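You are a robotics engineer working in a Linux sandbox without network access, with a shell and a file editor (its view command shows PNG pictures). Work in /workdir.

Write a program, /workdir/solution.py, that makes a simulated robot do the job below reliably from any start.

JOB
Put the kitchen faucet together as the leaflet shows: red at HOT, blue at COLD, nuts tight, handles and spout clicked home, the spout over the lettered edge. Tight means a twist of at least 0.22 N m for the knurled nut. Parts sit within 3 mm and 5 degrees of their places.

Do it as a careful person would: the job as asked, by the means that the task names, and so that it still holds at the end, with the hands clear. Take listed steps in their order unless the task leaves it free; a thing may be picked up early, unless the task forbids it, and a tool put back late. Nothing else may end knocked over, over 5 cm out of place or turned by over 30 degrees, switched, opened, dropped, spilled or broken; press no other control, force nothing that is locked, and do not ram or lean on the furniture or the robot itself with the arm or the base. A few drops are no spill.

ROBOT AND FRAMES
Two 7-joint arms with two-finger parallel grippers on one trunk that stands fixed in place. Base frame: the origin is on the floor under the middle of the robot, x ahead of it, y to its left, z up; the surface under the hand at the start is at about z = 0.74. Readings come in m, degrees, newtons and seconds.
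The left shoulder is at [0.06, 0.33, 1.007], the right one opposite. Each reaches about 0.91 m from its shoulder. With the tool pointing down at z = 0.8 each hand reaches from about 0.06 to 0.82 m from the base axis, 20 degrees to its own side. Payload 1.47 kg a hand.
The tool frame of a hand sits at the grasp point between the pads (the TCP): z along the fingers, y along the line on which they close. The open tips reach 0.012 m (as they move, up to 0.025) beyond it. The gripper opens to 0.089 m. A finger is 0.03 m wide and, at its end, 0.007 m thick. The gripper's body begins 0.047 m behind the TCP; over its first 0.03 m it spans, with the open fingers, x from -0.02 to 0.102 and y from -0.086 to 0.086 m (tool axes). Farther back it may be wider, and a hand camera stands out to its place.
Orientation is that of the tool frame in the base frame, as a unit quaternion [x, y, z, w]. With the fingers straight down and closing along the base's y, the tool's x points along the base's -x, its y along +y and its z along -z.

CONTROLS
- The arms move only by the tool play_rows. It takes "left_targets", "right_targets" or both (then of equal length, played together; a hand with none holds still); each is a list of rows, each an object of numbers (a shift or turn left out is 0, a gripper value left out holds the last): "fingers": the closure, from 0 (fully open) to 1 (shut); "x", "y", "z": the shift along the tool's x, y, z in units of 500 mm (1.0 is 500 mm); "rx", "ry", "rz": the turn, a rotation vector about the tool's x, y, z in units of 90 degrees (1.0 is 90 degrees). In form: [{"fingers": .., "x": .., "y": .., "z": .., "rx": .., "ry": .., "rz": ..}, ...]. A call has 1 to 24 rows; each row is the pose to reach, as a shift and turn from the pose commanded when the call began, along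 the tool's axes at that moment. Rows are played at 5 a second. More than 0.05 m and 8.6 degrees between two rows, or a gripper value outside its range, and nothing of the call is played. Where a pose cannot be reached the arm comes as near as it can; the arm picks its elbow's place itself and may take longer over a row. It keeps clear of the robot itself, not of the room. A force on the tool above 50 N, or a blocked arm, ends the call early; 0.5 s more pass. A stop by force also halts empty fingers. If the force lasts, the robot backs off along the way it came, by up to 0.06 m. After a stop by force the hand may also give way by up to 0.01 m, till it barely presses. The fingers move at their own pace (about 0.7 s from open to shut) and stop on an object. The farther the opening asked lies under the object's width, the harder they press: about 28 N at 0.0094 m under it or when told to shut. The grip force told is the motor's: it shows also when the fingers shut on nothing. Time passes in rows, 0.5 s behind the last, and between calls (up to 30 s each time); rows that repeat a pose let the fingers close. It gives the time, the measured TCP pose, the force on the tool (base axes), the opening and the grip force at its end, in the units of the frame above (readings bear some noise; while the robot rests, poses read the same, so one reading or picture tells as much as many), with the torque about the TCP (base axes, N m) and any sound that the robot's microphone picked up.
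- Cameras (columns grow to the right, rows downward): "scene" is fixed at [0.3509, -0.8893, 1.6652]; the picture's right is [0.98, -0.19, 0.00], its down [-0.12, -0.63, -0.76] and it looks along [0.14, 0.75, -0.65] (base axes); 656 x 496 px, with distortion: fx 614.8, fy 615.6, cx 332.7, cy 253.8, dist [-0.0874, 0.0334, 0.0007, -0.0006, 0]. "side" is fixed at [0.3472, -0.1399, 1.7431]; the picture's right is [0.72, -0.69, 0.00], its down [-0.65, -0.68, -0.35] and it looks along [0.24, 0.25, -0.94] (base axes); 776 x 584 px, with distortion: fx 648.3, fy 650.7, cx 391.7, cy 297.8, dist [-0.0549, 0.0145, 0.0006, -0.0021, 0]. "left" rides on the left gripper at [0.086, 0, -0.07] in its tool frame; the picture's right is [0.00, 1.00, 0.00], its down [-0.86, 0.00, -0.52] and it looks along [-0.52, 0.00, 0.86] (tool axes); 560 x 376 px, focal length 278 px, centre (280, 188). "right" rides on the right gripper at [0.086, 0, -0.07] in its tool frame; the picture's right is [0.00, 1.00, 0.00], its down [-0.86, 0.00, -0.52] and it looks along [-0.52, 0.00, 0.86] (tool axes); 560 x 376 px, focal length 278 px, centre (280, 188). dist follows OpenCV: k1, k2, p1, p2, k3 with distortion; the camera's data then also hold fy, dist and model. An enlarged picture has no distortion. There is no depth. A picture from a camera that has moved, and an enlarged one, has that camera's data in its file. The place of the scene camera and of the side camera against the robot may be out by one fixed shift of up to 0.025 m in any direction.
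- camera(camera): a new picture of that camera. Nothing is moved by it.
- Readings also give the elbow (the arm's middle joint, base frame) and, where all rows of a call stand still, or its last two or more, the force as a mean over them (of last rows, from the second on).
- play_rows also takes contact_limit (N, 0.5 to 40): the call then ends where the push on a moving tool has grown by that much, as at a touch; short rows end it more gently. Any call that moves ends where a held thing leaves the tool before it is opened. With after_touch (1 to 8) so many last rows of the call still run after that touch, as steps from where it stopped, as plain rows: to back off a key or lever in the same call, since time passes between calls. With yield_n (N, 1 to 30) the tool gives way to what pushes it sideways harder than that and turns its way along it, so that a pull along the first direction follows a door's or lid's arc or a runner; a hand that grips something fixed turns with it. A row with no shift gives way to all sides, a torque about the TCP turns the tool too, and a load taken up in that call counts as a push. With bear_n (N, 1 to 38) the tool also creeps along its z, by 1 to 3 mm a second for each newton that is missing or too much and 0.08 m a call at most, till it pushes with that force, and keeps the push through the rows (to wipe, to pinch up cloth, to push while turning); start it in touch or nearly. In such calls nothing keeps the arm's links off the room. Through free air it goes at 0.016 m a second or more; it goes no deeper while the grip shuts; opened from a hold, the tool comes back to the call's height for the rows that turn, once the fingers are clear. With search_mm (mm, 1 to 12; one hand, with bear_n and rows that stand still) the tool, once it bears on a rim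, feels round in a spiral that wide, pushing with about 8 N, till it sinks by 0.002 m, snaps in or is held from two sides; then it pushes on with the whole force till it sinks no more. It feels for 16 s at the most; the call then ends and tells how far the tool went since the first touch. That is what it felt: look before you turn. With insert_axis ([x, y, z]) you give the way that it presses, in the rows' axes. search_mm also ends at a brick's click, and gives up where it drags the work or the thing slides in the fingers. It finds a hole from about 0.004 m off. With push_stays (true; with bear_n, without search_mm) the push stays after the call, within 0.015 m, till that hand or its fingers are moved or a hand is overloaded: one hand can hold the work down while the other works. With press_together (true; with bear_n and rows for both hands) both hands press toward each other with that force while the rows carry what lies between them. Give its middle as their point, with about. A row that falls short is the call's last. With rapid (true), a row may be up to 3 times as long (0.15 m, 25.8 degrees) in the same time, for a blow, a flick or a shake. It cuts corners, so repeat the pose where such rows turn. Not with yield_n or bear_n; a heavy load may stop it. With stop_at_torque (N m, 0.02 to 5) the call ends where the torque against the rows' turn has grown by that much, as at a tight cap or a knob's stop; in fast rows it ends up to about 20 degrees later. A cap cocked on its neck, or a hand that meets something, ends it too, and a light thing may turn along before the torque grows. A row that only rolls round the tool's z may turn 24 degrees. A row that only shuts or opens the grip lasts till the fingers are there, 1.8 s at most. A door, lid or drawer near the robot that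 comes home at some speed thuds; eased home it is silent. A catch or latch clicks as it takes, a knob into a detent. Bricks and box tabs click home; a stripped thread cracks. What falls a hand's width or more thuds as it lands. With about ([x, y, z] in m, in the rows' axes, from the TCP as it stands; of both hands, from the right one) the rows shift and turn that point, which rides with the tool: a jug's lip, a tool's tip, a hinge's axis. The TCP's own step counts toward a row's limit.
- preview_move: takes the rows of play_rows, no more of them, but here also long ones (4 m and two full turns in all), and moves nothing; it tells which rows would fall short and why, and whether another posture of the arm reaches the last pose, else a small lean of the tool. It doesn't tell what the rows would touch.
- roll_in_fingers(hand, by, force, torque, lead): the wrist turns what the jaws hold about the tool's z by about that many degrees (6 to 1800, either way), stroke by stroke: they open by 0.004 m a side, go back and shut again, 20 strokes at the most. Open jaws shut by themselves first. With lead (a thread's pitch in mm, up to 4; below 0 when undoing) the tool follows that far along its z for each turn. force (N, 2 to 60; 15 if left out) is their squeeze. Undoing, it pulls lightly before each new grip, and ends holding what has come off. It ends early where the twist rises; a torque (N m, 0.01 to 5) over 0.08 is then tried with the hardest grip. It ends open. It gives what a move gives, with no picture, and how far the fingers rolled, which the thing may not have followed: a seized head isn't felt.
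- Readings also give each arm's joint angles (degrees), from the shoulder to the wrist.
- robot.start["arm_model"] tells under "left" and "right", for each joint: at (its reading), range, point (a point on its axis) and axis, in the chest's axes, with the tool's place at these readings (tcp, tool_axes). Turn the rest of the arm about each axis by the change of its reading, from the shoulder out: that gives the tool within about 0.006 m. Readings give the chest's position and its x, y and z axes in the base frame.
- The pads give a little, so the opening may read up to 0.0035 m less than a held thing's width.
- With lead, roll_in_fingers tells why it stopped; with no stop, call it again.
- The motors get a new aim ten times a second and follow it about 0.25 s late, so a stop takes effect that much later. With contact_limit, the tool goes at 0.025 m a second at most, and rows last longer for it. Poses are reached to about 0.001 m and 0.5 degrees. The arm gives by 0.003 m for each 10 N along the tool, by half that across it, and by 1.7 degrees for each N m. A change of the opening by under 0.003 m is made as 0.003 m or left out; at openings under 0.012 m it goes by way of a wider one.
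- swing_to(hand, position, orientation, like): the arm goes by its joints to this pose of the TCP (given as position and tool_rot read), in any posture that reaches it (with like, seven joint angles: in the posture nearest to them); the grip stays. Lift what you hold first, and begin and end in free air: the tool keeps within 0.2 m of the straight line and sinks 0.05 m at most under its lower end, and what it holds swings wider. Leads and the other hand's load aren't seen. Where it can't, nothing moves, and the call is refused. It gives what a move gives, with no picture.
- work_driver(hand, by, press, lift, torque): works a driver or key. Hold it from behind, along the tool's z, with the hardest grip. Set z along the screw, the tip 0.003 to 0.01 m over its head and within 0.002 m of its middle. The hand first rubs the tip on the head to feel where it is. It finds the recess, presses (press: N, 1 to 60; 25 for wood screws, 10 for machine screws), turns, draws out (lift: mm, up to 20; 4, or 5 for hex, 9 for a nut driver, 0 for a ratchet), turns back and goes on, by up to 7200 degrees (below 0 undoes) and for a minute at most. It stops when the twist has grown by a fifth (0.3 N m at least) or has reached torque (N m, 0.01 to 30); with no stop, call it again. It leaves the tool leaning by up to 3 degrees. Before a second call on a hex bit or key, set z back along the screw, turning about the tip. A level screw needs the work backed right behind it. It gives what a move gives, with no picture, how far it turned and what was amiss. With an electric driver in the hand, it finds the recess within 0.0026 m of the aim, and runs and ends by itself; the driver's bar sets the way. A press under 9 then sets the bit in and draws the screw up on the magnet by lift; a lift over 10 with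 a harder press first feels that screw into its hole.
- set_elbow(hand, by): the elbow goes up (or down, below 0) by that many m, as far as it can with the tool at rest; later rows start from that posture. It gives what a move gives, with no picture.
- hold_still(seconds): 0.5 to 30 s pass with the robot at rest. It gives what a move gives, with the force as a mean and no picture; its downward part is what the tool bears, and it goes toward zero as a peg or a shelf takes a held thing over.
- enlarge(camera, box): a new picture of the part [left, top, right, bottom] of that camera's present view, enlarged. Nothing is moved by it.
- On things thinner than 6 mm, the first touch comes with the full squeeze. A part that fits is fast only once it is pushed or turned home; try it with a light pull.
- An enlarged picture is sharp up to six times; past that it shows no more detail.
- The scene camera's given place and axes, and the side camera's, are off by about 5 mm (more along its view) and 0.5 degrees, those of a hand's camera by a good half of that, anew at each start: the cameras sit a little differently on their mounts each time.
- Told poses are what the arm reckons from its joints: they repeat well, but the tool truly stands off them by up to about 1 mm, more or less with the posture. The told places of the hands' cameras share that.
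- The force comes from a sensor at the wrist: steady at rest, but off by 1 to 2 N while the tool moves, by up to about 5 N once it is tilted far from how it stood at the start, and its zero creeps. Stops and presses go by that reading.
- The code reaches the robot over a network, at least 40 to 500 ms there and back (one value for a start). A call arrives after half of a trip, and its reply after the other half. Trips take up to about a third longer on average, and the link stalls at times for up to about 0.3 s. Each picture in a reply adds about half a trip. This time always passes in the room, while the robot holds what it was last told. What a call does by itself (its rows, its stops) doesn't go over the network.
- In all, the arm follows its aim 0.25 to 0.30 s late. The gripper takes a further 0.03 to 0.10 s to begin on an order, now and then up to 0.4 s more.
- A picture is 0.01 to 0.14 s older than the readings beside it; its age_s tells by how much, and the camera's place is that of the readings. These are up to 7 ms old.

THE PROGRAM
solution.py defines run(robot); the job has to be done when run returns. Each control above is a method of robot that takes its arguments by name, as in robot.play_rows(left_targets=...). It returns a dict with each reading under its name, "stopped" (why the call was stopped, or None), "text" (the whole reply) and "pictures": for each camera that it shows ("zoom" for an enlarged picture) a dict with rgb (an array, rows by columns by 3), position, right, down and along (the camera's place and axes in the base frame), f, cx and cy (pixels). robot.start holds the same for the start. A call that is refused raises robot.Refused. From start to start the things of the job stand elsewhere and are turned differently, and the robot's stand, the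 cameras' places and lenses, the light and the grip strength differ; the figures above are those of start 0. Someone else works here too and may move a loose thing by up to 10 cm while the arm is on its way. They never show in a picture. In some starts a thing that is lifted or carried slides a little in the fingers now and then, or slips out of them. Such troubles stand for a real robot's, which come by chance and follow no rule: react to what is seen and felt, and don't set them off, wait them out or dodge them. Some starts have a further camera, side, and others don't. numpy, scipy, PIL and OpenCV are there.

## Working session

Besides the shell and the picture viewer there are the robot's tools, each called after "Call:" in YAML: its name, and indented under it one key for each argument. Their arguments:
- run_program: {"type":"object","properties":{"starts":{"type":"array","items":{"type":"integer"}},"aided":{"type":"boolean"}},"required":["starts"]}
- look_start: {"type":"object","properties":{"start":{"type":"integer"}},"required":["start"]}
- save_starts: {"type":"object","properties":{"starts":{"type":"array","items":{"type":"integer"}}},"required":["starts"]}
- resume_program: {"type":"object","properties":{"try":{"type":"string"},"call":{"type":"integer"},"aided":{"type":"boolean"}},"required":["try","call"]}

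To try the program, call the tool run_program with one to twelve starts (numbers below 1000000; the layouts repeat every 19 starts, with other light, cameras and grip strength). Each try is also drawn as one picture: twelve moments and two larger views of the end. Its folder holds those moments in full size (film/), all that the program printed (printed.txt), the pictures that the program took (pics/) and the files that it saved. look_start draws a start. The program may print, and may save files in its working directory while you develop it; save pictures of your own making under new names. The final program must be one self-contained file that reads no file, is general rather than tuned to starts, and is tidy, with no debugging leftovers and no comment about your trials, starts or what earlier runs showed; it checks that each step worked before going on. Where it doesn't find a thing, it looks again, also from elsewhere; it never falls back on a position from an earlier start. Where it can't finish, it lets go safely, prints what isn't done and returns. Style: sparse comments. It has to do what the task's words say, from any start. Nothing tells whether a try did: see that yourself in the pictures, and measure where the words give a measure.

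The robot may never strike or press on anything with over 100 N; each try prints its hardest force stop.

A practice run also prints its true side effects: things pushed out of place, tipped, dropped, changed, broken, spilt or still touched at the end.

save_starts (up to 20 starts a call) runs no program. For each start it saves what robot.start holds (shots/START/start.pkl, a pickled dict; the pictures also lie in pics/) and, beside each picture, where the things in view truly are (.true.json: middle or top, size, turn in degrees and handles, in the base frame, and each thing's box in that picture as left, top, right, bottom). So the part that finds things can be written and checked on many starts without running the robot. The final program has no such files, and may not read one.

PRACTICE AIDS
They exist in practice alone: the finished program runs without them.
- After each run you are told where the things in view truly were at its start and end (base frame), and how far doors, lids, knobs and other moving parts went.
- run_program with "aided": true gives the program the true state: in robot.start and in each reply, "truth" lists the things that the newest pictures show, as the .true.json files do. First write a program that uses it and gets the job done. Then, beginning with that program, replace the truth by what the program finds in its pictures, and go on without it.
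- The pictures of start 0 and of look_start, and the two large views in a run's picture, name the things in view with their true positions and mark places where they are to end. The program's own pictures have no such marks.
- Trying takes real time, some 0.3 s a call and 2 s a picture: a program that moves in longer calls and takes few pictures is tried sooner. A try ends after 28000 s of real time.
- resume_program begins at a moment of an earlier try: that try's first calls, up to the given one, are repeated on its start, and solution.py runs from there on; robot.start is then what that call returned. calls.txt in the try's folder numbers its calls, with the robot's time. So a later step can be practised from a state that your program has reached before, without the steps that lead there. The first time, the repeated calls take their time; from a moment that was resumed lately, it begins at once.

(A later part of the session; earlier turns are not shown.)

```bash
cd /workdir && cat src/h_job.py
```

```text
# ---------------------------------------------------------------- the job

PUSH, TWIST, STROKE = 43.0, 0.4, 150


class Job(Bench):
    """Takes the parts to their seats one by one, and looks and feels whether each step worked."""

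    def __init__(self, robot):
        super().__init__(robot)
        self.spout = self.parts[-1]
        self.grasp = self.origin = None

    # ---- what is where

    def seat(self, part):
        return self.body @ part.seat

    def height(self, part):
        return part.pose[2, 3] - self.seat(part)[2, 3]

    def on_axis(self, part):
        """Whether the part stands on or in its post, however it is turned."""
        return (np.linalg.norm((part.pose - self.seat(part))[:2, 3]) < 0.003
                and angle_between(part.pose[:3, 2], EZ) < 4.5 and abs(self.height(part)) < part.tight + 0.004)

    def misturn(self, part, pose):
        """By how much the part in this pose has yet to be turned about its post."""
        return turn_of(part.nearest_turn(self.seat(part), pose) @ inverse(pose))[2]

    def stowed(self, part):
        return part is self.spout and part.pose[2, 2] > 0.99 and gap(part.pose, self.holder)[0] < 0.006

    def in_holder(self, yaw, sag=2.3):
        """The spout in its holder, where its weight tips it as far as the hole allows."""
        plug = frame(0.013 * EZ)
        return frame(self.holder[:3, 3], turn(EZ * yaw)) @ plug @ spun(-EY * sag) @ inverse(plug)

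    def lose(self, part, why):
        part.lost = True
        raise Trouble(f"the {part.name} {why}")

    # ---- looking

    def plugged(self, part):
        return part is self.spout and (self.stowed(part) or self.on_axis(part))

    def glance(self, arm, part):
        """Corrects the part's pose from one close picture; True if it was much as thought."""
        views, others = [self.look_at(arm, part.middle, part.size + 0.01)], self.solids(part)
        if self.plugged(part):
            near = fit(SPOUT, part.pose, views, (0.15, 0.15, 0, 0.2, 0.2, 1), FINE, others, part.pose)
            far = fit_plugged(part.pose, views, others)
        else:
            near = fit(part.shape, part.pose, views, (1, 1, 0, 0, 0, 1), FINE, others)
            far = fit(part.shape, part.pose, views, LYING, (4, 3, *FINE), others)
        pose, support = far if far[1] > near[1] + 0.04 else near
        if part.turns is ROUND:
            pose = part.nearest_turn(pose, part.pose)
        note("confirm", part, pose, support, views)
        if support < SURE + (-0.03 if part is self.spout else 0.05):
            self.lose(part, "is not where it was")
        (distance, angle), part.pose = gap(pose, part.pose), pose
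        return distance < 0.007 and angle < 6

    def confirm(self, arm, part):
        if not self.glance(arm, part):
            self.lose(part, "has shifted")

    def watch(self, arm, part, landmark, stay=False):
        """Pictures of a part by the hand at work and, from the side, by the other one."""
        observer, radius, tall = self.other(arm), part.size + 0.02, part is self.spout
        points = carry(part.pose, [(0, 0, 0.01), (-2 * BEND * MM, 0, 0.11), on_bend(90) * MM]
                       if tall else [part.shape.middle / 2])
        views = []
        if tall and not arm.load:
            self.take_vantage(arm, points, radius, [observer.eye], part, 55)
        for each in (arm, observer) if stay else (arm,):
            view = self.look_at(each, points.mean(0), radius)
            if each is arm or view.shows(carry(part.pose, part.shape.skin)).mean() > 0.3:
                views.append(view)
        for each in (observer,) if arm.load else (observer, arm):
            while len(views) < 2 + tall and self.take_vantage(
                    each, points, radius, [view.eye for view in views], part, 55):
                views.append(self.look_at(each, points.mean(0), radius))
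        return [self.register(view, landmark) for view in views] if landmark else views

    def measure_hold(self, arm, landmark, stay):
        """Finds how the load truly sits in the hand, as seen from the landmark."""
        part = arm.load
        views = self.watch(arm, part, landmark, stay)
        pose, support = fit_held(part, arm.pose, views, self.solids(part))
        note("hold", part, pose, support, views)
        if support < SURE:
            raise Trouble(f"the {part.name} cannot be made out in the hand")
        part.pose = part.nearest_turn(pose, part.pose) if part.turns is ROUND else pose
        arm.held = inverse(arm.pose) @ part.pose

    def review(self, arm, part, landmark, stay=False):
        """Finds how a part stands after the hand has left it."""
        views, others = self.watch(arm, part, landmark, stay), self.solids(part)
        if self.plugged(part):
            start = self.in_holder(heading(part.pose[:, 0])) if self.stowed(part) else part.pose
            pose, support = fit_plugged(start, views, others)
        elif part is self.spout:
            pose, support = fit_spout(part.pose, views, others)
        else:
            starts = [shifted(part.pose, rise * EZ) for rise in np.arange(0, part.tight + MM, 0.006)]
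            pose, support = fit_placed(part, starts, views, others, 0.07 * (part.pose[2, 2] > 0.99))
        note("review", part, pose, support, views)
        if support < SURE:
            self.lose(part, "is not where it was put")
        part.pose = on_table(part, pose)

    # ---- taking and leaving

    def withdraw(self, arm, by=0.04):
        arm.move(backed(arm.pose, by), touch=15)

    def let_go(self, arm, by=0.04):
        arm.load = None
        arm.grip(self.grasp.opening)
        self.withdraw(arm, by)

    def take_hold(self, part, grasp):
        arm, self.grasp = grasp.arm, grasp
        note("take", part.name, arm.name, grasp.opening, grasp.way_out, angle_between((part.pose @ grasp.pinch)[:3, 2], -EZ), angle_between((grasp.goal @ grasp.pinch)[:3, 2], -EZ), grasp.goal[:3, 3])
        self.park(self.other(arm))
        self.travel(arm, backed(part.pose @ grasp.pinch, APPROACH), grasp.opening)
        self.confirm(arm, part)
        hand = part.pose @ grasp.pinch
        part.failed.append(grasp.pinch)
        if arm.move(backed(hand, APPROACH - 0.005), touch=8) or arm.reach(hand, touch=6):
            if gap(arm.pose, hand)[0] > 0.004:
                self.withdraw(arm, APPROACH)
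                self.lose(part, "could not be reached")
            arm.move(backed(arm.pose, MM))
        arm.grip(0)
        note("gripped", arm.width, grasp.width, arm.read("grip_force"), arm.read("force"))
        if not -0.006 < arm.width - grasp.width < 0.004:
            self.let_go(arm, APPROACH)
            self.lose(part, "was missed")
        part.failed.pop()
        arm.load, arm.held, arm.gripped, self.origin = part, inverse(arm.pose) @ part.pose, arm.width, part.pose

    def lift(self, arm):
        part, shift, snaps = arm.load, self.grasp.way_out, arm.snaps
        if self.stowed(part) or self.on_axis(part):
            if self.stowed(part):
                arm.move(self.in_holder(heading(part.pose[:, 0]), 0) @ inverse(arm.held), touch=12)
            caught = arm.push(-0.03, PUSH if part.fast else 25, arm.read("mean force")) < 0.02
            part.fast = part.fast and arm.snaps == snaps
            caught = caught or part.fast
        else:
            caught = shift.any() and arm.move(shifted(arm.pose, shift), touch=15)
        if caught or arm.move(shifted(arm.pose, (self.origin[2, 3] + 0.04 - part.pose[2, 3]) * EZ), touch=20):
            part.failed.append(self.grasp.pinch)
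            arm.move(self.origin @ inverse(arm.held), touch=8)
            self.let_go(arm, APPROACH)
            self.lose(part, "is caught on something")
        part.fast = False

    def put_back(self, arm):
        """Lays the load down where it came from or, failing that, below where it is."""
        part, shift = arm.load, self.grasp.way_out
        part.failed.append(self.grasp.pinch)
        if not arm.move(shifted(arm.pose, 0.02 * EZ), touch=15):
            hand = self.origin @ inverse(arm.held)
            try:
                self.park(self.other(arm))
                self.travel(arm, shifted(hand, shift + 0.045 * EZ))
                if not arm.move(shifted(hand, shift), touch=4):
                    arm.move(hand, touch=6)
            except Trouble:
                if arm.load:
                    arm.move(shifted(arm.pose, (TABLE - arm.pose[2, 3]) * EZ), touch=4)
        self.let_go(arm, APPROACH)
        part.lost = True

    def recover(self):
        """Gets both hands empty and clear of everything."""
        for arm in self.arms:
            try:
                arm.settle()
                if arm.load:
                    self.put_back(arm)
            except Trouble as trouble:
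                print(trouble)
                return self.recover()
            if arm.read("grip_force") > 5 and arm.width > 0.003:
                arm.grip(min(arm.width + 0.015, OPEN))
            for _ in range(6):
                balls = hand_balls(arm.pose, arm.width)
                if room(balls, self.obstacles()) < 0.01:
                    way = unit(EZ - arm.pose[:3, 2]) if room(balls, self.solids()) < 0.01 else EZ
                    arm.move(arm.within_reach(shifted(arm.pose, 0.04 * way)), touch=12)
        return None

    # ---- putting on

    def lower(self, arm, hand, zero):
        """Lowers the load as far as it goes freely, feeling for the hole if it lands on a rim."""
        def left():
            return arm.pose[2, 3] - hand[2, 3] - arm.load.tight

        arm.move(shifted(hand, (arm.load.tight - 0.002) * EZ), touch=4)
        note("lowered", left() / MM, arm.read("mean force") - zero)
        if left() > 0.004:
            down = arm.aim[:3, :3].T @ -EZ
            arm.play([arm.aim] * 3, bear_n=8, search_mm=4, insert_axis=down.tolist())
            note("searched", left() / MM, (arm.pose - hand)[:3, 3] / MM, arm.read("mean force") - zero)
            if left() > 0.004:
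                arm.push(left(), 12, zero)
        return left() < 0.004

    def insert(self, arm, goal, landmark):
        """Brings the load from above its goal into it; returns the force's zero."""
        part = arm.load
        for attempt in range(4):
            self.measure_hold(arm, landmark, attempt > 0)
            hand = part.nearest_turn(goal, part.pose) @ inverse(arm.held)
            if attempt == 0 and gap(arm.pose, hand)[1] > 2:
                arm.reach(shifted(hand, part.lift * EZ), touch=6)
                continue
            arm.reach(shifted(hand, (part.lift - 0.004) * EZ), touch=6)
            zero = arm.read("mean force")
            if self.lower(arm, hand, zero):
                return zero
            arm.move(shifted(hand, part.lift * EZ), touch=20)
        raise Trouble(f"the {part.name} does not go in")

    def drive_home(self, arm, zero):
        """Pushes the load on. Where it slides in the fingers, they come to bear on its flange."""
        part, above = arm.load, self.height(arm.load)
        arm.push(above + 0.012, PUSH, zero, None if part.tight < 0.01 else arm.pose[2, 3] - above + 0.003)

    def transfer(self, part, grasp, landmark):
        """Takes a part to the grasp's goal: on the faucet, in the holder or, with no landmark, on the table."""
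        arm = grasp.arm
        self.take_hold(part, grasp)
        self.lift(arm)
        snaps = arm.snaps
        self.travel(arm, shifted(grasp.goal, part.lift * EZ) @ inverse(arm.held))
        if landmark:
            zero = self.insert(arm, grasp.goal, landmark)
            if landmark[0] is not HOLDER and part.tight and part.shape is not NUT:
                part.fittings += 1
                self.drive_home(arm, zero)
        else:
            self.measure_hold(arm, None, False)
            hand = grasp.goal @ inverse(arm.held)
            arm.move(shifted(hand, 0.02 * EZ), touch=6)
            arm.move(shifted(hand, -0.004 * EZ), touch=3)
        self.let_go(arm)
        part.pose, part.fast = part.nearest_turn(grasp.goal, part.pose), arm.snaps > snaps
        self.review(arm, part, landmark, stay=True)

    def drag(self, part, arm, hook, shift):
        self.park(self.other(arm))
        self.travel(arm, shifted(part.pose @ hook, 0.04 * EZ), 0)
        self.confirm(arm, part)
        hand, play = part.pose @ hook, 0.011 * unit(shift)
        note('drag', shift / MM, turn_of(hook))
        stopped = (arm.move(shifted(hand, 0.03 * EZ), touch=6) or arm.reach(hand, touch=4)
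                   or arm.move(shifted(hand, shift + play), touch=12))
        arm.move(shifted(arm.pose, -0.3 * play), touch=12)
        arm.move(shifted(arm.pose, 0.04 * EZ), touch=15)
        if stopped:
            self.lose(part, "could not be drawn out")
        part.pose = shifted(part.pose, shift)
        if part.shape is PLATE:
            self.glance(arm, part)
        else:
            part.lost = True

    def advance(self, part, goals, landmark, least=0.008):
        """Takes a part to one of the goals or a stage nearer; False if there is no way."""
        grasp = plan_grasp(self, part, part.pose, goals, MARGINS[:2], grips=LOW_GRIPS if self.plugged(part) else None)
        drag = None if grasp else plan_drag(self, part, goals)
        if not (grasp or drag):
            grasp = plan_grasp(self, part, part.pose, goals)
        if not (grasp or drag):
            grasp, landmark = plan_by_stages(self, part, goals, least), None
        if not (grasp or drag):
            drag = plan_nudge(self, part)
        if grasp:
            self.transfer(part, grasp, landmark)
        elif drag:
            self.drag(part, *drag)
        return bool(grasp or drag)

    # ---- making fast

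    def hover(self, part, height, width, stroke=0):
        """Brings a hand straight over the part's seat, with room for a stroke about it.

        Returns the arm and the pose that has its fingertips at the height over the seat.
        """
        place = self.seat(part)[:3, 3] + (height + tip_reach(width)) * EZ
        obstacles = self.obstacles(*(other for other in self.parts if other is part or other.done))
        options = []
        for arm, yaw in product(self.arms, range(0, 360, 15)):
            hands = [frame(place, hand_axes(yaw - by)) for by in np.linspace(0, stroke, stroke // 20 + 1)]
            postures = [arm.solve(hand, 0.002) for hand in [*hands, shifted(hands[0], 0.03 * EZ)]]
            if all(joints is not None for joints in postures) and np.ptp(postures, axis=0)[6] < stroke + 20:
                clear = room(np.vstack([hand_balls(hand, width) for hand in hands]), obstacles)
                cost = np.linalg.norm(place - arm.shoulder) + abs(np.mean(postures, axis=0)[6]) / 2000
                options.append((cost - 20 * min(clear, 0.015), clear, arm, hands[0]))
        _, clear, arm, hand = min(options, key=lambda option: option[0], default=(0, 0, None, None))
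        if clear < 0.002:
            raise Trouble(f"no hand can work on the {part.name}")
        self.park(self.other(arm))
        self.travel(arm, shifted(hand, 0.03 * EZ), width)
        view = self.look_at(arm, part.middle, part.size + 0.02)
        eye = view.eye
        return arm, shifted(hand, (eye - self.register(view, self.faucet()).eye) * (1, 1, 0))

    def tighten(self, nut):
        arm, hand = self.hover(nut, 0.003 + max(self.height(nut), 0), 0.062, STROKE + 10)
        if arm.move(shifted(hand, 0.025 * EZ), touch=6) or arm.reach(hand, touch=6):
            self.withdraw(arm)
            self.lose(nut, "could not be reached")
        for _ in range(14):
            reply = arm.call("roll_in_fingers", hand=arm.name, by=STROKE, force=25, torque=TWIST, lead=2)
            arm.settle()
            note("rolled", reply["fingers rolled"], reply["strokes"], reply["stopped"], (arm.pose - hand)[:3, 3] / MM, turn_of(arm.pose @ inverse(hand)), arm.width, reply["clock"])
            if reply["stopped"]:
                nut.fast = "torque asked for" in reply["stopped"]
                break
            hand = frame([*hand[:2, 3], max(arm.pose[2, 3], hand[2, 3] - MM)], hand[:3, :3])
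            arm.follow(straight(arm.aim, hand, 0.02)[::-4][::-1])
        arm.grip(0.062)
        self.withdraw(arm)
        nut.pose = self.seat(nut)
        self.review(arm, nut, self.faucet())

    def press_home(self, part):
        """Presses on the top of a part with the shut fingers."""
        above = self.height(part)
        arm, hand = self.hover(part, part.shape.high[2] + above, 0)
        arm.reach(shifted(hand, 0.005 * EZ), touch=6)
        snaps = arm.snaps
        arm.push(above + 0.009, PUSH, arm.read("mean force"))
        self.withdraw(arm)
        part.pose, part.fast = part.nearest_turn(self.seat(part), part.pose), arm.snaps > snaps
        self.review(arm, part, self.faucet())

    def press_spout(self, spout):
        grasp = plan_grasp(self, spout, spout.pose, [self.seat(spout)], grips=LOW_GRIPS)
        if not grasp:
            raise Trouble("no hand can work on the spout")
        arm, snaps = grasp.arm, grasp.arm.snaps
        self.take_hold(spout, grasp)
        self.drive_home(arm, arm.read("mean force"))
        self.let_go(arm)
        spout.pose, spout.fast = self.seat(spout), arm.snaps > snaps
        self.review(arm, spout, self.faucet())

    # ---- the order of work

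    def step(self, part):
        """One step toward having the part home; True once it is."""
        allowed = 4.5 if part.fittings > 2 else 3 if part is self.spout else 3.7
        if abs(self.misturn(part, part.pose)) > allowed or not self.on_axis(part):
            lying = part is self.spout and not self.plugged(part)
            if not (lying and self.advance(part, holder_goals(self), (HOLDER, self.holder))
                    or self.advance(part, turned(self.seat(part), part.turns), self.faucet())):
                part.impasses += 1
                if part.impasses > 3:
                    raise Hopeless(f"the {part.name} cannot be gripped as it lies")
                self.lose(part, "needs another look before it can be gripped")
        elif self.height(part) < 0.002 and (part.fast or not 0 < part.tight < 0.01):
            part.done = True
            if part.turns is ROUND:
                part.pose = part.nearest_turn(self.seat(part), part.pose)
        elif part.shape is NUT:
            self.tighten(part)
        elif part is self.spout:
            self.press_spout(part)
        else:
            self.press_home(part)
        return part.done

    def stow(self, spout):
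        """One step toward standing the spout in its holder; True once that is done or has to wait."""
        return self.stowed(spout) or not self.advance(spout, holder_goals(self), (HOLDER, self.holder), 0.02)

    def persist(self, step, tries, part=None):
        """Repeats a step until it has worked, clearing up after each mishap."""
        for _ in range(tries):
            try:
                for each in self.parts if part else ():
                    if each.lost and (each is part or each.pose is not None):
                        self.find(each)
                if step(part) if part else step():
                    return True
            except MISHAPS as trouble:
                print(trouble)
                note("TROUBLE", trouble)
                self.recover()
        return False

    def work(self):
        if not self.persist(self.survey, 4):
            raise Hopeless("the table could not be surveyed")
        self.persist(self.stow, 8, self.spout)
        for part in self.parts:
            self.persist(lambda part: True, 3, part)
        for part in self.parts:
            if not self.persist(self.step, 16, part):
                raise Hopeless(f"the {part.name} would not go on")
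            note("DONE", part.name, self.readings["clock"])

    def leave(self):
        """Gets the hands empty and well away."""
        self.recover()
        for arm in self.arms:
            self.persist(lambda: self.park(arm) or True, 3)


def run(robot):
    job = Job(robot)
    try:
        job.work()
    except Hopeless as hopeless:
        print(hopeless)
    job.leave()
    undone = [part.name for part in job.parts if not part.done]
    print("not done: " + ", ".join(undone) if undone else "the faucet is together")
```

```bash
cd /workdir && cat src/e_parts.py && cat t50.py
```

```text
# ---------------------------------------------------------------- parts

ROUND = range(0, 360, 15)
LOW_GRIPS = [((0, 0, 42), (0, 0, 66), 18, ROUND, 0)]


class Part:
    """A loose part and where it is or, if it is lost, where it was last.

    Its seat is given in the body's frame. It comes straight down from `lift` above, turned by one
    of `turns`, and slides freely to `tight` above. A grip is the two ends of a line of contact,
    the width there, the turns of the jaws about that line and a cost. Leans are the ways in which
    it can rest on the table.
    """

    def __init__(self, name, shape, seat, lift, tight, turns, grips, leans, colour=None):
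        self.name, self.shape, self.turns, self.grips, self.colour = name, shape, turns, grips, colour
        self.seat, self.lift, self.tight = frame(np.array(seat) * MM), lift * MM, tight * MM
        self.leans = leans
        self.size = float(np.linalg.norm(shape.high - shape.low)) / 2
        self.pose, self.lost, self.fast, self.done = None, True, False, False
        self.failed, self.fittings, self.impasses = [], 0, 0

    @property
    def middle(self):
        return carry(self.pose, self.shape.middle)

    def nearest_turn(self, goal, pose):
        """The goal, turned about its axis as the part's symmetry allows, to lie nearest the pose."""
        if self.turns is ROUND:
            return frame(goal[:3, 3], aligning(pose[:3, 2], goal[:3, 2]) @ pose[:3, :3])
        return min((goal @ spun(EZ * angle) for angle in self.turns), key=lambda each: gap(each, pose)[1])


def by_the_ends(length):
    return (0, -3, length / 2), (0, 3, length / 2), length, (90, 270), 3


def make_parts():
    """The parts in the order in which they go on."""
    sides = (("hot", SPAN, RED), ("cold", -SPAN, BLUE))
    standing, flipped, sideways = np.eye(3), turn(EX * 180), turn(EX * 90)
    plate_grips = [((0, y - 20, 8), (0, y + 20, 8), 54, (0, 180), abs(y) / 20) for y in (-20, 0, 20)]
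    stem_grips = [((0, 0, 33), (0, 0, 55), 10, ROUND, 0), ((0, 0, 8), (0, 0, 27), 20, ROUND, 3), by_the_ends(56)]
    nut_grips = [((0, 0, 2), (0, 0, 18), 42, ROUND, 0), by_the_ends(19.7)]
    collar_grips = [((0, 0, 3), (0, 0, 22), 40.8, ROUND, 0), by_the_ends(23.5)]
    cross_grips = [((0, 0, 21), (0, 0, 29), 43.5, range(45, 360, 90), 0),
                   ((0, 0, 21), (0, 0, 29), 56, range(0, 360, 90), 2),
                   ((0, 0, 1), (0, 0, 11), 30, ROUND, 4), by_the_ends(34)]
    tube_grips = [((0, 0, z - 14), (0, 0, z + 14), 18, ROUND, abs(z - 110) / 50) for z in (58, 75, 92, 107, 122)]
    tube_grips += [(on_bend(a - 14), on_bend(a + 14), 19, ROUND, 0.6 + a / 120) for a in range(15, 170, 25)]
    handle_leans = [standing, flipped] + [turn(EX * angle) @ turn(EZ * 45) for angle in (74, 168)]
    return [
        Part("deck plate", PLATE, (0, 0, SLAB_TOP), 52, 0, (0, 180), plate_grips, [standing, turn(EY * 90)]),
        *(Part(f"{side} cartridge", cartridge_shape(colour), (0, y, 62), 38, 24, ROUND, stem_grips,
               [standing, turn(EX * 81.6)], colour) for side, y, colour in sides),
        *(Part(f"{side} nut", NUT, (0, y, 77), 49, 6, ROUND, nut_grips, [standing, sideways, flipped])
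          for side, y, _ in sides),
        *(Part(f"{side} handle", handle_shape(colour), (0, y, 100), 27, 1, range(0, 360, 90), cross_grips,
               handle_leans, colour) for side, y, colour in sides),
        Part("collar", COLLAR, (0, 0, 66), 34, 0, ROUND, collar_grips, [standing, sideways]),
        Part("spout", SPOUT, (0, 0, 62), 38, 1, (0,), tube_grips, [turn(EX * 94), turn(EX * -94)])]


# ---------------------------------------------------------------- finding

SURE = 0.11


def upright(pose, height):
    return frame([*pose[:2, 3], height], aligning(pose[:3, 2], EZ) @ pose[:3, :3])


def resting(shape, rotation, place):
    """The pose with that rotation whose lowest point lies at the height of the place."""
    middle = rotation @ shape.middle
    return frame(place - [middle[0], middle[1], (shape.skin @ rotation[2]).min()], rotation)


def find_body(views, low, high):
    evidence = Evidence(views, low, high, 0.008)
    proposals = each_with_each(yaws(range(0, 360, 6)), floor_grid(low, high, 0.012))
    return evidence.search(BODY, *proposals, (6, 6, 0, 0, 0, 3), 1)[0]


def find_fixtures(shapes, views, low, high, known):
    """The poses of those of the shapes that are seen to stand on the table."""
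    evidence, floor = Evidence(views, low, (*high[:2], TABLE + 0.03), 0.003), floor_grid(low, high, 0.004)
    proposals = each_with_each(yaws(range(0, 180, 10)), floor[distance_to(known, floor + 0.03 * EZ) > 0.015])
    found = {}
    for shape in shapes:
        for pose in evidence.search(shape, *proposals, (2, 2, 0, 0, 0, 4), 30):
            pose, support = fit(shape, pose, views, LYING, (4, 3, *FINE), known)
            if support > 2.5 * SURE:
                found[shape] = pose
                break
    return found


def find_leaflet(points, solids):
    """The leaning plane on which most of the unexplained features lie, as a solid."""
    points = points[(points[:, 2] > TABLE + 0.01) & (distance_to(solids, points) > 0.01)]
    best = points[:0]
    for _ in range(300 if len(points) > 40 else 0):
        a, b, c = RANDOM.choice(points, 3, replace=False)
        normal = unit(np.cross(b - a, c - a))
        close = points[abs((points - a) @ normal) < 2 * MM]
        if 0 < abs(normal[2]) < 0.9 and len(close) > len(best):
            best = close
    if len(best) < 40:
        return []
    centre = best.mean(0)
    normal = np.linalg.svd(best - centre, full_matrices=False)[2][2]
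    normal *= np.sign(normal[2])
    across = unit(np.cross(EZ, normal))
    up = np.cross(normal, across)
    pose = frame(centre - up * (centre[2] - TABLE) / up[2], np.stack([across, up, normal], axis=1))
    left, right = np.percentile((best - centre) @ across, [0.5, 99.5]) / MM
    return [(Shape([Block((left - 35, 0, -150), (right + 35, 330, 4))]), pose)]


def find_cloth(views, low, high):
    """Wide things of a colour that is not wood's, as balls on the table."""
    cells = floor_grid(low, high, 0.015) + 0.02 * EZ
    seen, coloured = np.zeros((2, len(cells)))
    for view in views:
        mask = coloured_areas(view)[1]
        seen += view.shows(cells)
        coloured += view.shows(cells) * sample(mask, view.project(cells)[0] / 4, cv2.INTER_NEAREST)
    cells = cells[(seen > 1) & (coloured > 0.75 * seen)]
    return Balls(np.c_[cells, np.full(len(cells), 0.018)])


def propose_spout(evidence):
    """Poses that start from the brass plug, then poses that start from the bend."""
    rotations = Rotation.random(30000, 0).as_matrix()
    for spot in evidence.brass_spots(4):
        yield from evidence.search(SPOUT, rotations, spot - rotations @ (0.014 * EZ), (4,) * 6, 3)
    places, directions = evidence.strands(15000)
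    places, directions = np.vstack([places, places]), np.vstack([directions, -directions])
    across = unit(np.cross(directions, EZ + 0.01 * EX))
    bases = np.stack([directions, across, np.cross(directions, across)], axis=2)
    rotations = np.concatenate([bases @ turn(EX * angle) for angle in ROUND])
    places = np.tile(places, (len(ROUND), 1)) - rotations @ on_bend(90) * MM
    lowest = (places[:, 2:] + rotations[:, 2] @ np.vstack([0.01 * EZ, SPINE[::4]]).T).min(1) - TABLE
    likely = (lowest > -0.015) & (lowest < 0.08)
    yield from evidence.search(SPOUT, rotations[likely], places[likely], (5, 5, 5, 6, 6, 6), 10)


def ground(solids, places):
    """The places, raised to the top of what stands there, unless that is tall."""
    heights = np.zeros(len(places))
    for height in np.arange(1, 72, 2) * MM:
        heights[distance_to(solids, places + height * EZ, 0) < 0] = height + MM
    return (places + heights[:, None] * EZ)[heights < 0.07]


def lying_ways(part, lean):
    """The part resting at the origin with that lean, turned in all ways that look different."""
    if part.shape is PLATE:
        angles = range(0, 180, 4) if abs(lean[2, 2]) > 0.999 else range(0, 360, 4)
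    elif abs(lean[2, 2]) > 0.999:
        angles = (0,) if part.turns is ROUND else range(0, 90, 15)
    else:
        angles = range(0, 360, 12)
    return np.array([spun(EZ * angle) for angle in angles]) @ resting(part.shape, lean, np.zeros(3))


def propose(part, evidence, floor, lean, count):
    """Poses worth a closer fit in which the part rests on one of the places of the floor."""
    ways, long = lying_ways(part, lean), part.shape is PLATE
    middles = floor + carry(ways[0], part.shape.middle)
    floor = floor[evidence.busy[evidence.cell(middles)[0]] > (0.01 if long else 0.03)]
    rotations, places = each_with_each(ways[:, :3, :3], floor)
    places += np.repeat(ways[:, :3, 3], len(floor), axis=0)
    return evidence.search(part.shape, rotations, places, (2, 4 if long else 2, 0, 0, 0, 2 if long else 10), count)


def propose_propped(part, evidence, floor, solids, count=200000):
    """Poses worth a closer fit in which the part leans on something, or is caught below where it was."""
    floor = floor[distance_to(solids, floor + 0.01 * EZ, part.size) < part.size]
    angles = np.c_[RANDOM.normal(size=(count, 2)) * 20, RANDOM.uniform(0, 360, count)]
    guesses = [(RANDOM.choice(floor, count) + RANDOM.uniform(0.01, 0.06, (count, 1)) * EZ,
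                Rotation.from_euler("xyz", angles, degrees=True).as_matrix() @ RANDOM.choice(part.leans, count))]
    if part.pose is not None:
        drops = RANDOM.uniform(-0.005, max(part.middle[2] - TABLE - 0.03, 0.01), (count, 1))
        tilts = RANDOM.normal(size=(count, 3)) * RANDOM.uniform(0, 1.4 / part.size, (count, 1))
        guesses.append((part.middle + RANDOM.normal(size=(count, 3)) * (0.011, 0.011, 0) - drops * EZ,
                        Rotation.from_rotvec(tilts, degrees=True).as_matrix() @ part.pose[:3, :3]))
    return [pose for middles, rotations in guesses for pose in evidence.search(
        part.shape, rotations, middles - rotations @ part.shape.middle, (2, 2, 2, *[0.2 / part.size] * 3), 10)]


def propose_at(part, spot, features, lean):
    """Poses worth a closer fit near a spot; this goes by outlines, which highlights do not upset."""
    shifts = floor_grid((-0.028,) * 2, (0.029,) * 2, 0.002) - TABLE * EZ
    nearest = sorted(features, key=lambda view: np.linalg.norm(view.eye - spot) - view.shows(spot[None])[0])[:5]
    tried = [best_shift(part.shape, shifted(way, spot), shifts, {view: features[view] for view in nearest})
             for way in lying_ways(part, lean)]
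    return [pose for pose, _ in sorted(tried, key=lambda each: -each[1])[:3]]


def fit_spout(pose, views, others):
    """A free fit from several starts, as a tube's edges repeat."""
    best = fit(SPOUT, pose, views, (20,) * 6, (5, 4, 3, *FINE), others)
    if best[1] > 0.07:
        for step in (*np.eye(3), *-np.eye(3)):
            best = best_of([best, fit(SPOUT, best[0] @ frame(step * 8 * MM), views, (20,) * 6, (4, 3, *FINE), others)])
    return best


def is_vacant(part, pose, solids):
    """Whether the pose is not that of another part, nor sunk in anything, a plug's hole apart."""
    middle, skin = carry(pose, part.shape.middle), carry(pose, part.shape.skin)
    taken = any(np.linalg.norm(middle - carry(at, shape.middle)) < 0.012 for shape, at in solids
                if shape not in (BODY, SPOUT, PLATE) and at[2, 3] < TABLE + 0.03)
    if part.turns is ROUND and part.colour is not None or part.shape is SPOUT:
        skin = skin[part.shape.skin[:, 2] > 0.026]
    return not taken and (distance_to(solids, skin) < -1.5 * MM).mean() < 0.1


def is_borne(shape, pose, solids):
    """Whether a thing in that pose touches the table or the solids on all sides of its middle."""
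    skin, around = carry(pose, shape.skin), np.vstack([carry(at, other.skin) for other, at in solids])
    contacts = np.vstack([skin[np.minimum(distance_to(solids, skin), skin[:, 2] - TABLE) < 3 * MM],
                          around[distance_to([(shape, pose)], around) < 3 * MM]])
    spread = (contacts - carry(pose, shape.middle)) @ yaws(range(0, 360, 30))[:, :, 0].T
    return skin[:, 2].min() > TABLE - 2 * MM and spread.max(0, initial=-1).min() > -0.007


def find_spout(spout, views, low, high, solids):
    best, least = None, SURE + 0.04
    for pose in propose_spout(Evidence(views, low, (*high[:2], TABLE + 0.27), 0.007, solids)):
        pose, support = fit_spout(pose, views, solids)
        if support > least and is_vacant(spout, pose, solids):
            best, least = pose, support
        if least > SURE + 0.1:
            break
    return best


def find_parts(parts, views, low, high, solids):
    """Gives each part the pose that the pictures support best, if any; all but the spout stand upright."""
    evidence, solids, found = Evidence(views, low, (*high[:2], TABLE + 0.06), 0.003, solids), list(solids), []
    for part in parts[:-1]:
        floor = floor_grid(low, high, 0.006 if part.shape is PLATE else 0.003)
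        for pose in propose(part, evidence, floor, part.leans[0], 5):
            pose, support = fit(part.shape, pose, views, LYING, others=solids)
            if support > SURE and has_colour(part, pose, views):
                found.append((support, part, pose))
    for _, part, pose in sorted(found, key=lambda entry: -entry[0]):
        if part.lost and is_vacant(part, pose, solids):
            part.pose, part.lost = pose, False
            solids.append((part.shape, pose))
    parts[-1].pose = find_spout(parts[-1], views, low, high, solids)
    parts[-1].lost = parts[-1].pose is None


def find_fallen(part, views, low, high, solids):
    """The poses that a fall may have left and that the pictures support, the best first."""
    if part.shape is SPOUT:
        return [pose for pose in [find_spout(part, views, low, high, solids)] if pose is not None]
    evidence, long = Evidence(views, low, (*high[:2], TABLE + 0.15), 0.003, solids), part.shape is PLATE
    floor = ground(solids, floor_grid(low, high, 0.006 if long else 0.003))
    table, raised = floor[floor[:, 2] == TABLE], floor[floor[:, 2] > TABLE]
    lying = [pose for lean in part.leans for places in (table, raised)
             for pose in propose(part, evidence, places, lean, 6)]
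    propped = propose_propped(part, evidence, floor, solids)
    features = {view: picture_features(view, MM, ()) for view in views}
    for spot in () if long else odd_spots(views, table, solids, 4):
        lying += [pose for lean in part.leans for pose in propose_at(part, spot, features, lean)]
        if distance_to(solids, spot[None] + 0.02 * EZ, 0.04)[0] < 0.04:
            propped += [pose for angle in (25, 50, 120, 150)
                        for pose in propose_at(part, spot, features, turn(EX * angle) @ part.leans[0])]
    fits = [fit(part.shape, pose, views, LYING, others=solids) for pose in lying]
    for pose in propped:
        pose, support = fit_placed(part, [pose], views, solids, 0)
        if is_borne(part.shape, pose, solids):
            fits.append((pose, support - 0.04))
    ranked = []
    for pose, support in fits:
        if support > SURE / 2 and is_vacant(part, pose, solids) and has_colour(part, pose, views):
            skin = carry(pose, part.shape.skin)
            shown = np.mean(sorted(in_sight(view, skin, solids).mean() for view in views)[-3:])
            ranked.append((support * min(1.0, 1.5 * shown), pose))
    poses = []
    for _, pose in sorted(ranked, key=lambda entry: -entry[0]):
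        if all(gap(pose, other)[0] > 0.008 or angle_between(pose[:3, 2], other[:3, 2]) > 10 for other in poses):
            poses.append(pose)
    return poses


def fit_swivel(pose, views, others):
    """Fits how the spout is turned about its shank; a great change needs more support."""
    fits = [fit(CROOK, pose @ spun(EZ * yaw), views, (0.1, 0.1, 0.2, 0.05, 0.05, 20), (3, *FINE), others, pose)
            for yaw in range(-18, 19, 6)]
    return max(fits, key=lambda each: each[1] - 0.004 * gap(each[0], pose)[1])[0]


def fit_plugged(pose, views, others):
    """Fits the spout where its plug is held: first its turn, then the little that it may lean."""
    pose = fit_swivel(pose, views, others)
    return fit(SPOUT, pose, views, (0.15, 0.15, 0.3, 0.2, 0.2, 9), FINE[1:], others, pose)


def fit_held(part, hand, views, others):
    """Fits a part that the jaws hold: it can hardly shift toward either of them."""
    def refit(pose, *spreads):
        return fit(part.shape, pose, views, (0.8, 0.4, 0.8, 2, 3, 2), spreads, others, hand)

    plain = fit(part.shape, part.pose, views, (9, 9, 9, 0, 0, 0), (3, *FINE), others)
    free = best_of([refit(plain[0], *FINE[1:]), refit(part.pose, 4, 3, *FINE)])
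    if part.shape is SPOUT or max(free[1], plain[1]) < SURE + 0.06:
        free = best_of([free] + [refit(hand @ spun(angle * axis) @ inverse(hand) @ part.pose, 3, *FINE)
                                 for axis in np.eye(3) for angle in (-7, 7)])
    if part.shape is SPOUT:
        return refit(fit_swivel(free[0], views, others), *FINE[1:])
    return free if free[1] > plain[1] + 0.025 else plain


def fit_placed(part, poses, views, others, margin=0.07):
    """Fits a part from the poses; their tilt is kept unless another one is better by the margin."""
    kept = best_of(fit(part.shape, pose, views, (2, 2, 2, 0, 0, 9), spreads, others)
                   for pose in poses for spreads in (FINE[1:], (3, *FINE)))
    tilted = best_of(fit(part.shape, pose, views, LOOSE, spreads, others)
                     for pose, spreads in ((kept[0], FINE[1:]), (poses[0], (4, 3, *FINE))))
    return tilted if tilted[1] > kept[1] + margin else kept


def on_table(part, pose):
    """A pose that is all but upright on the table, made exact."""
    if pose[2, 2] > 0.998 and abs(pose[2, 3] - TABLE) < 0.003 and part.shape is not SPOUT:
        return upright(pose, TABLE)
    return pose


def has_colour(part, pose, views):
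    if part.colour is None or pose[2, 2] < 0.5 and part.turns is not ROUND:
        return True
    shares = tint(part.shape, pose, views)
    return shares[part.colour] > max(0.15, 2 * shares[1 - part.colour])


from t35 import *
def bench_at(run,n):
    D=case(run,n);s=int(run.split('start')[1])%19;b=bench_of(s)
    b.body=D['body'];b.holder=D['holder'];b.fixed=D['solids'][:4]
    for p,q,l,d in zip(b.parts,D['poses'],D['lost'],D['done']): p.pose,p.lost,p.done=q,l,d
    p=[p for p in b.parts if p.name==D['name']][0];p.pose,p.lost=D['pose'],False
    return D,b,p
if __name__=='__main__':
    D,b,p=bench_at(sys.argv[1],int(sys.argv[2]));print(D['tag'],p.middle,p.pose[:3,2],[distance_to([s],carry(p.pose,p.shape.skin),1).min().round(3) for s in b.fixed])
    mont(shown(D),'v/m.png',3,500)
    poses,widths,costs=pinches(p.grips);hands=p.pose@poses;ob=b.obstacles(p)
    tips = hands[:, 2, 3] + hands[:, 2, 2] * [tip_reach(width) for width in widths] - TABLE
    tips -= 0.0155 * abs(hands[:, 2, 0]) + (widths / 2 + 0.01) * abs(hands[:, 2, 1])
    u=np.flatnonzero((hands[:,2,2]<-0.37)&(tips>2.4*MM));print(len(u))
    import collections;C=collections.Counter()
    for k in u:
        cl=[room(hand_balls(hands[k],widths[k]+0.007),[s],False)>0.0012 for s in b.fixed]
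        r=b.arms[0].solve(hands[k],0.001) is not None
        r2=r and reaches(b.arms[0],(hands[k],backed(hands[k],APPROACH),shifted(hands[k],0.04*EZ)),0.001,ob)
        C[(round(widths[k]/MM),tuple(map(int,cl)),r,bool(r2))]+=1
    for k in sorted(C): print(k,C[k])
```

```bash
cd /workdir && cat src/b_arm.py && grep -v "register\|  push\|rolled" runs/035_start91/notes.txt | tail -32 | cut -c1-260
```

```text
# ---------------------------------------------------------------- arms

OPEN = 0.0887
SIDES = {"left": 1.0, "right": -1.0}
CAMERA = frame((0.086, 0, -0.07), np.array([[0, -0.857, -0.515], [1, 0, 0], [0, -0.515, 0.857]]))


def tip_reach(width):
    """How far the fingertips stand beyond the TCP at an opening."""
    link = 0.0355 - (OPEN - width) / 2
    return float(np.sqrt(0.055 ** 2 - link ** 2) - 0.030)


def chain(a, b, radius, count=4):
    return [(*point, radius) for point in np.linspace(a, b, count)]


@lru_cache(maxsize=None)
def gripper_balls(millimetres):
    """Balls (x, y, z, radius) that fill the gripper at an opening, in the tool's frame."""
    half, tip = millimetres / 2, tip_reach(millimetres * MM) / MM
    elbow = (0, 44 + 0.72 * half, -40 - 0.014 * half ** 2)
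    side = [(x, half + 3.2, tip - z, 3.2) for x in np.linspace(-12.3, 12.3, 6) for z in (3.2, 8, 13, 18, 24, 30, 36)]
    side += [(x, half + y, tip - 0.5, 0.5) for x in (-15, 15) for y in (0.5, 6)]
    side += [(x, half + 9.5, tip - z, 4) for x in (-5, 0, 5) for z in range(12, 40, 5)]
    side += chain((0, half + 11, tip - 44), elbow, 11) + chain(elbow, (0, 40, -95), 11)[1:]
    side += chain((0, half + 7, tip - 48), (0, 14, -54), 7)
    side += [(x, y, z, 16) for x in (-6, 16) for y in (11, 34) for z in (-64, -88)] + [(3, 18, -125, 35)]
    middle = [(-42, 0, -100, 24), (91, 0, -81, 24), (0, 0, -165, 40), (0, 0, -205, 42)]
    middle += chain((38, 0, -120), (80, 0, -90), 11)
    return np.vstack([side, np.array(side) * (1, -1, 1, 1), middle]) * MM


def hand_balls(pose, width):
    balls = gripper_balls(round(min(width, OPEN) / MM))
    return np.c_[carry(pose, balls[:, :3]), balls[:, 3]]


class Arm:
    """One arm: its kinematics, readings and moves. Its load is a part, `held` that part's pose in the hand."""

    def __init__(self, robot, readings, name):
        self.robot, self.readings, self.name, self.side = robot, readings, name, SIDES[name]
        model = readings["arm_model"][name]
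        chest = frame(readings["chest position"], np.array(readings["chest axes"]).T)
        self.points = carry(chest, model["point"])
        self.axes = unit(model["axis"]) @ chest[:3, :3].T
        self.zero = np.array(model["at"])
        self.limits = np.array(model["range"])
        self.home = chest @ frame(model["tcp"], np.array(model["tool_axes"]).T)
        self.shoulder = self.points[0]
        self.aim = self.pose
        self.mount = np.eye(4)
        self.snaps = 0
        self.load = self.held = self.gripped = None

    def read(self, what):
        return np.array(self.readings[f"{self.name}_{what}"], float)

    @property
    def pose(self):
        return frame(self.read("position"), Rotation.from_quat(self.read("tool_rot")).as_matrix())

    @property
    def eye(self):
        return (self.pose @ CAMERA)[:3, 3]

    @property
    def width(self):
        return max(float(self.read("width")), 0.0)

    def forward(self, joints):
        pose, points, axes = np.eye(4), [], []
        for point, axis, angle in zip(self.points, self.axes, joints - self.zero):
            points.append(carry(pose, point))
            axes.append(pose[:3, :3] @ axis)
            rotation = turn(axis * angle)
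            pose = pose @ frame(point - rotation @ point, rotation)
        return pose @ self.home, np.array(points), np.array(axes)

    def link_balls(self, joints):
        _, points, axes = self.forward(joints)
        corner = points[4] - axes[4] * (axes[4] @ (points[4] - points[3]))
        return np.array(chain(points[1], points[2], 0.058, 6)[2:] + chain(points[3], points[4], 0.055, 6)
                        + chain(corner, points[4], 0.05, 6)[:4] + chain(points[4], points[6], 0.048, 3)[1:])

    def balls(self):
        return np.vstack([hand_balls(self.pose, self.width), self.link_balls(self.read("joint angles"))])

    def solve(self, pose, margin=0.0):
        """Joint angles with the elbow up for a pose, or None; margin is spare reach."""
        wrist = pose[:3, 3] - 0.247 * pose[:3, 2] - self.shoulder
        if not 0.2 < np.linalg.norm(wrist) < 0.725 - margin:
            return None
        joints = np.array([-self.side * heading(wrist), 25, 0, 80, 0, 70, 0], float)
        moving = [0, 1, 3, 4, 5, 6]
        now, _, axes = self.forward(joints)
        joints[6] = turn_of(pose[:3, :3] @ (aligning(now[:3, 2], pose[:3, 2]) @ now[:3, :3]).T) \
            @ pose[:3, 2] * np.sign(axes[6] @ now[:3, 2])
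        for _ in range(40):
            now, points, axes = self.forward(joints)
            error = np.r_[pose[:3, 3] - now[:3, 3],
                          0.3 * cv2.Rodrigues(pose[:3, :3] @ now[:3, :3].T)[0].ravel()]
            if np.linalg.norm(error) < 0.05 * MM:
                joints[[4, 6]] = (joints[[4, 6]] + 180) % 360 - 180
                inside = np.all((joints > self.limits[:, 0] + 1 + 400 * margin)
                                & (joints < self.limits[:, 1] - 1 - 400 * margin))
                spare = 0.647 - np.linalg.norm(points[4] - self.shoulder)
                return joints if inside and spare > margin else None
            jacobian = np.hstack([np.cross(axes, now[:3, 3] - points), 0.3 * axes])[moving].T
            step = np.degrees(np.linalg.solve(jacobian.T @ jacobian + 2e-5 * np.eye(6),
                                              jacobian.T @ error))
            joints[moving] += step * min(1.0, 20 / np.abs(step).max())
            joints[3] = max(joints[3], 27)
        return None

    def within_reach(self, pose):
        """The pose, drawn toward the shoulder as far as it takes to reach it."""
        for _ in range(25):
            if self.solve(pose, 0.005) is not None:
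                break
            pose = shifted(pose, unit((self.shoulder - pose[:3, 3]) * (1, 1, 0)) * 0.01)
        return pose

    def sweep(self, way, step):
        """Joint angles along a list of postures, a step or its like in angle apart."""
        postures = []
        for start, goal in zip(way, way[1:]):
            poses = [self.forward(joints)[0] for joints in np.linspace(start, goal, 7)]
            length, angle = np.max([gap(a, b) for a, b in zip(poses, poses[1:])], axis=0) * 6
            postures += list(np.linspace(start, goal, int(max(length, angle / 200) / step) + 2)[1:])
        return postures

    def call(self, control, **arguments):
        try:
            reply = getattr(self.robot, control)(**arguments)
        except self.robot.Refused as refusal:
            raise Trouble(f"{control} was refused: {refusal}") from None
        self.readings.update(reply)
        self.snaps += ("snap" in str(reply.get("heard"))) - ("pop" in str(reply.get("heard")))
        if self.load:
            self.check_hold(reply.get("stopped") or "")
        return reply

    def check_hold(self, stopped):
        part, before, self.gripped = self.load, self.gripped, self.width
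        part.pose = self.pose @ self.held
        if "left the tool" in stopped or self.width < 0.003:
            self.load, part.lost = None, True
            raise Trouble(f"the {part.name} slipped out of the fingers")
        if abs(self.width - before) > 0.004:
            raise Trouble(f"the {part.name} has turned in the fingers")

    def targets(self, poses, width=None):
        rows = []
        for pose in poses:
            step = inverse(self.aim) @ pose
            values = np.r_[step[:3, 3] / 0.5, turn_of(step) / 90]
            rows.append(dict(zip(("x", "y", "z", "rx", "ry", "rz"), map(float, values))))
            if width is not None:
                rows[-1]["fingers"] = float(np.clip(1 - width / OPEN, 0, 1))
        return {self.name + "_targets": rows}

    def can_follow(self, poses):
        """Asks the robot whether it would let the hand go through the poses."""
        text = self.call("preview_move", **self.targets(poses))["text"]
        note("preview", self.name, len(poses), text[:400]) if "every row is in reach" not in text else 0
        return "every row is in reach" in text

    def play(self, poses, width=None, **options):
        """Plays poses as rows; returns why the call was stopped, if it was."""
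        stopped = self.call("play_rows", **self.targets(poses, width), **options)["stopped"]
        self.aim = poses[-1]
        if stopped or "bear_n" in options:
            self.settle()
        return stopped

    def follow(self, poses, width=None, **options):
        """Goes through the poses and comes to rest; later moves count from where the hand truly is."""
        poses = poses + poses[-1:] * 2
        for first in range(0, len(poses) - 2, 21):
            stopped = self.play(poses[first:first + (23 if len(poses) - first < 24 else 21)], width, **options)
            if stopped:
                return stopped
            if gap(self.pose, self.aim)[0] > 0.015:
                self.settle()
                break
        self.aim = self.pose
        return None

    def move(self, goal, touch=None):
        """A straight move, which ends at a touch of that many newtons."""
        return self.follow(straight(self.aim, goal, 0.012), **({"contact_limit": touch} if touch else {}))

    def reach(self, goal, touch=None):
        """A straight move that makes up for what the hand fell short."""
        for _ in range(3):
            stopped = self.move(goal, touch)
            if stopped or gap(self.pose, goal)[0] < 0.5 * MM and gap(self.pose, goal)[1] < 0.4:
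                return stopped
        return None

    def swing(self, goal):
        """Goes by the joints, which restores the posture with the elbow up."""
        quaternion = Rotation.from_matrix(goal[:3, :3]).as_quat()
        self.call("swing_to", hand=self.name, position=goal[:3, 3].tolist(),
                  orientation=quaternion.tolist(), like=self.solve(goal).tolist())
        self.settle()

    def raise_elbow(self):
        """The elbow drifts as the hand turns; this brings it back to the top."""
        if abs(self.read("joint angles")[2]) > 20:
            self.call("set_elbow", hand=self.name, by=0.3)
            self.aim = self.pose

    def settle(self):
        self.call("hold_still", seconds=0.5)
        self.aim = self.pose

    def grip(self, width):
        self.play([self.aim], width)
        self.settle()

    def push(self, by, limit, zero, home=None):
        """Goes down (up, if `by` is negative) in steps, steering against the arm's give.

        It ends after that way, at the limit of force, at a snap, or once it bears hard below the
        height `home`. The force is counted from `zero`. Returns how far it went.
        """
        line, snaps, way = self.pose, self.snaps, np.sign(by)
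        height, sliding = line[2, 3], 0.0
        for _ in range(60):
            force, before, height = self.read("mean force") - zero, height, self.pose[2, 3]
            sliding = force[2] if before - height > 0.002 else sliding
            note("  push", (self.pose[:3, 3] - line[:3, 3]) / MM, force, self.read("torque"), self.snaps - snaps)
            if way * force[2] > limit or way * (line[2, 3] - height) > abs(by) or self.snaps > snaps:
                break
            if home and height < home and force[2] > sliding + 9:
                break
            line = shifted(line, force * (0.1 * MM, 0.1 * MM, 0))
            step = 0.8 * (line - self.pose)[:3, 3] * (1, 1, 0) - way * 0.003 * EZ
            rotation = turn(0.8 * turn_of(line[:3, :3] @ self.pose[:3, :3].T)) @ self.aim[:3, :3]
            if self.play([frame(self.aim[:3, 3] + step, rotation)] * 3):
                break
        self.move(self.pose)
        return abs(line[2, 3] - self.pose[2, 3])


   travel right 15 [  7.   36.7  16.8  83.7 -11.6  61.  -33.5] [ 19.61  35.54   0.    83.87  -0.22  60.33 -40.29] 0.784 2160.400
   travel left 2 [ 3.4 26.2  6.1 87.6 46.3 66.5 79.6] [ 7.99 26.2   0.   87.48 49.03 68.02 77.96] 0.555 2170.200
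  hold#50 collar s=0.44 d=[ 0.2  -1.12  0.08] r=[0. 0. 0.] yaw -30.4 tilt 0.2 | true-fit [0.18 0.57 0.27] yaw -117.0 tilt 0
   lowered 0.076 [-0.76 -0.27  3.44]
  review#51 collar s=0.38 d=[0.46 0.75 0.1 ] r=[ 0. -0. -0.] yaw -30.4 tilt 0.0 | true-fit [0.32 0.38 0.15] yaw -117.0 tilt 0
   DONE collar 2183.200
   take spout right 0.040 [0. 0. 0.] 30.678 30.000 [ 0.65 -0.12  0.8 ]
   travel left 2 [-11.1 -41.2 -13.5 137.2  -8.7  83.4 -79.9] [-30.33 -39.97   0.   137.56   0.    82.4  -90.3 ] 0.831 2195.400
   travel right 5 [ -7.3  18.7   4.4 122.9 -34.6   9.5  44.6] [ -2.57  18.54   0.   123.47 -29.26   8.66  40.31] 1.043 2207.000
  confirm#52 spout s=0.35 d=[-0.39  0.05 -0.03] r=[-0.   -0.12 -0.19] yaw 75.3 tilt 2.3 | true-fit [0.3  0.07 0.16] yaw -14.0 tilt 2
   gripped 0.018 0.018 28.1 [-0.6  2.1  0.8]
   travel right 15 [ 29.2  50.3   2.   54.2 -27.   92.  123.7] [ 30.2   50.44   0.    53.84 -25.5   91.9  123.22] 0.289 2251.300
   travel left 2 [-14.1 -23.4  25.4 111.3  36.6  69.6 124.5] [ 19.77 -20.5    0.   112.35  23.09  63.72 133.99] 1.151 2264.000
   travel left 4 [  68.8  -35.6   13.8  128.8  -35.    69.4 -105.9] [ 89.73 -33.78   0.   127.5  -44.53  76.62 -98.24] 0.726 2287.600
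  hold#53 spout s=0.31 d=[ 0.15 -1.02 -0.06] r=[ 0.1  -0.32  0.13] yaw 0.2 tilt 0.3 | true-fit [0.17 0.13 0.96] yaw -90.0 tilt 0
    [right play_rows t=2294 p=[ 650.7 -110.6  874.7]] stopped in row 4 (right hand): touch | 
   lowered 2.846 [-0.18  0.05  1.89]
    [right play_rows t=2308 p=[ 650.  -110.2  872.5]]  | snap
   vantage no clear way for the right hand
   vantage no clear way for the right hand
   vantage no clear way for the right hand
   vantage no clear way for the right hand
   no vantage right 150 4
   preview left 21 left hand would fall short: row 8, 9, 10, 11, 12, 13, 14, 15, 16 (row 8: the arm would meet the robot's body; short by 0.026 m and 0.0 degrees; another posture of the arm reaches the last pose)
   preview left 21 left hand would fall short: row 12, 13, 14, 15, 16, 17, 18, 19, 20, 21 (row 12: the arm would meet the robot's body; short by 0.004 m and 1.0 degrees; another posture of the arm reaches the last pose)
   travel left 5 [  9.7  -5.2   2.5 119.2  50.8  54.5  90.4] [ 12.15  -5.17   0.   119.33  50.8   54.26  90.38] 0.934 2350.200
  review#54 spout s=0.22 d=[0.18 0.22 0.21] r=[ 0.09  0.02 -0.59] yaw -0.7 tilt 0.1 | true-fit [-0.9  -0.18  0.47] yaw -91.0 tilt 0
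   DONE spout 2350.200
   travel left 2 [ -9.3 -41.8 -14.7 137.5  -9.7  83.5 -79.3] [-30.33 -39.97   0.   137.56   0.    82.4  -90.3 ] 0.927 2365.600
   TROUBLE no clear way for the right hand
   TROUBLE no clear way for the right hand
   TROUBLE no clear way for the right hand
```

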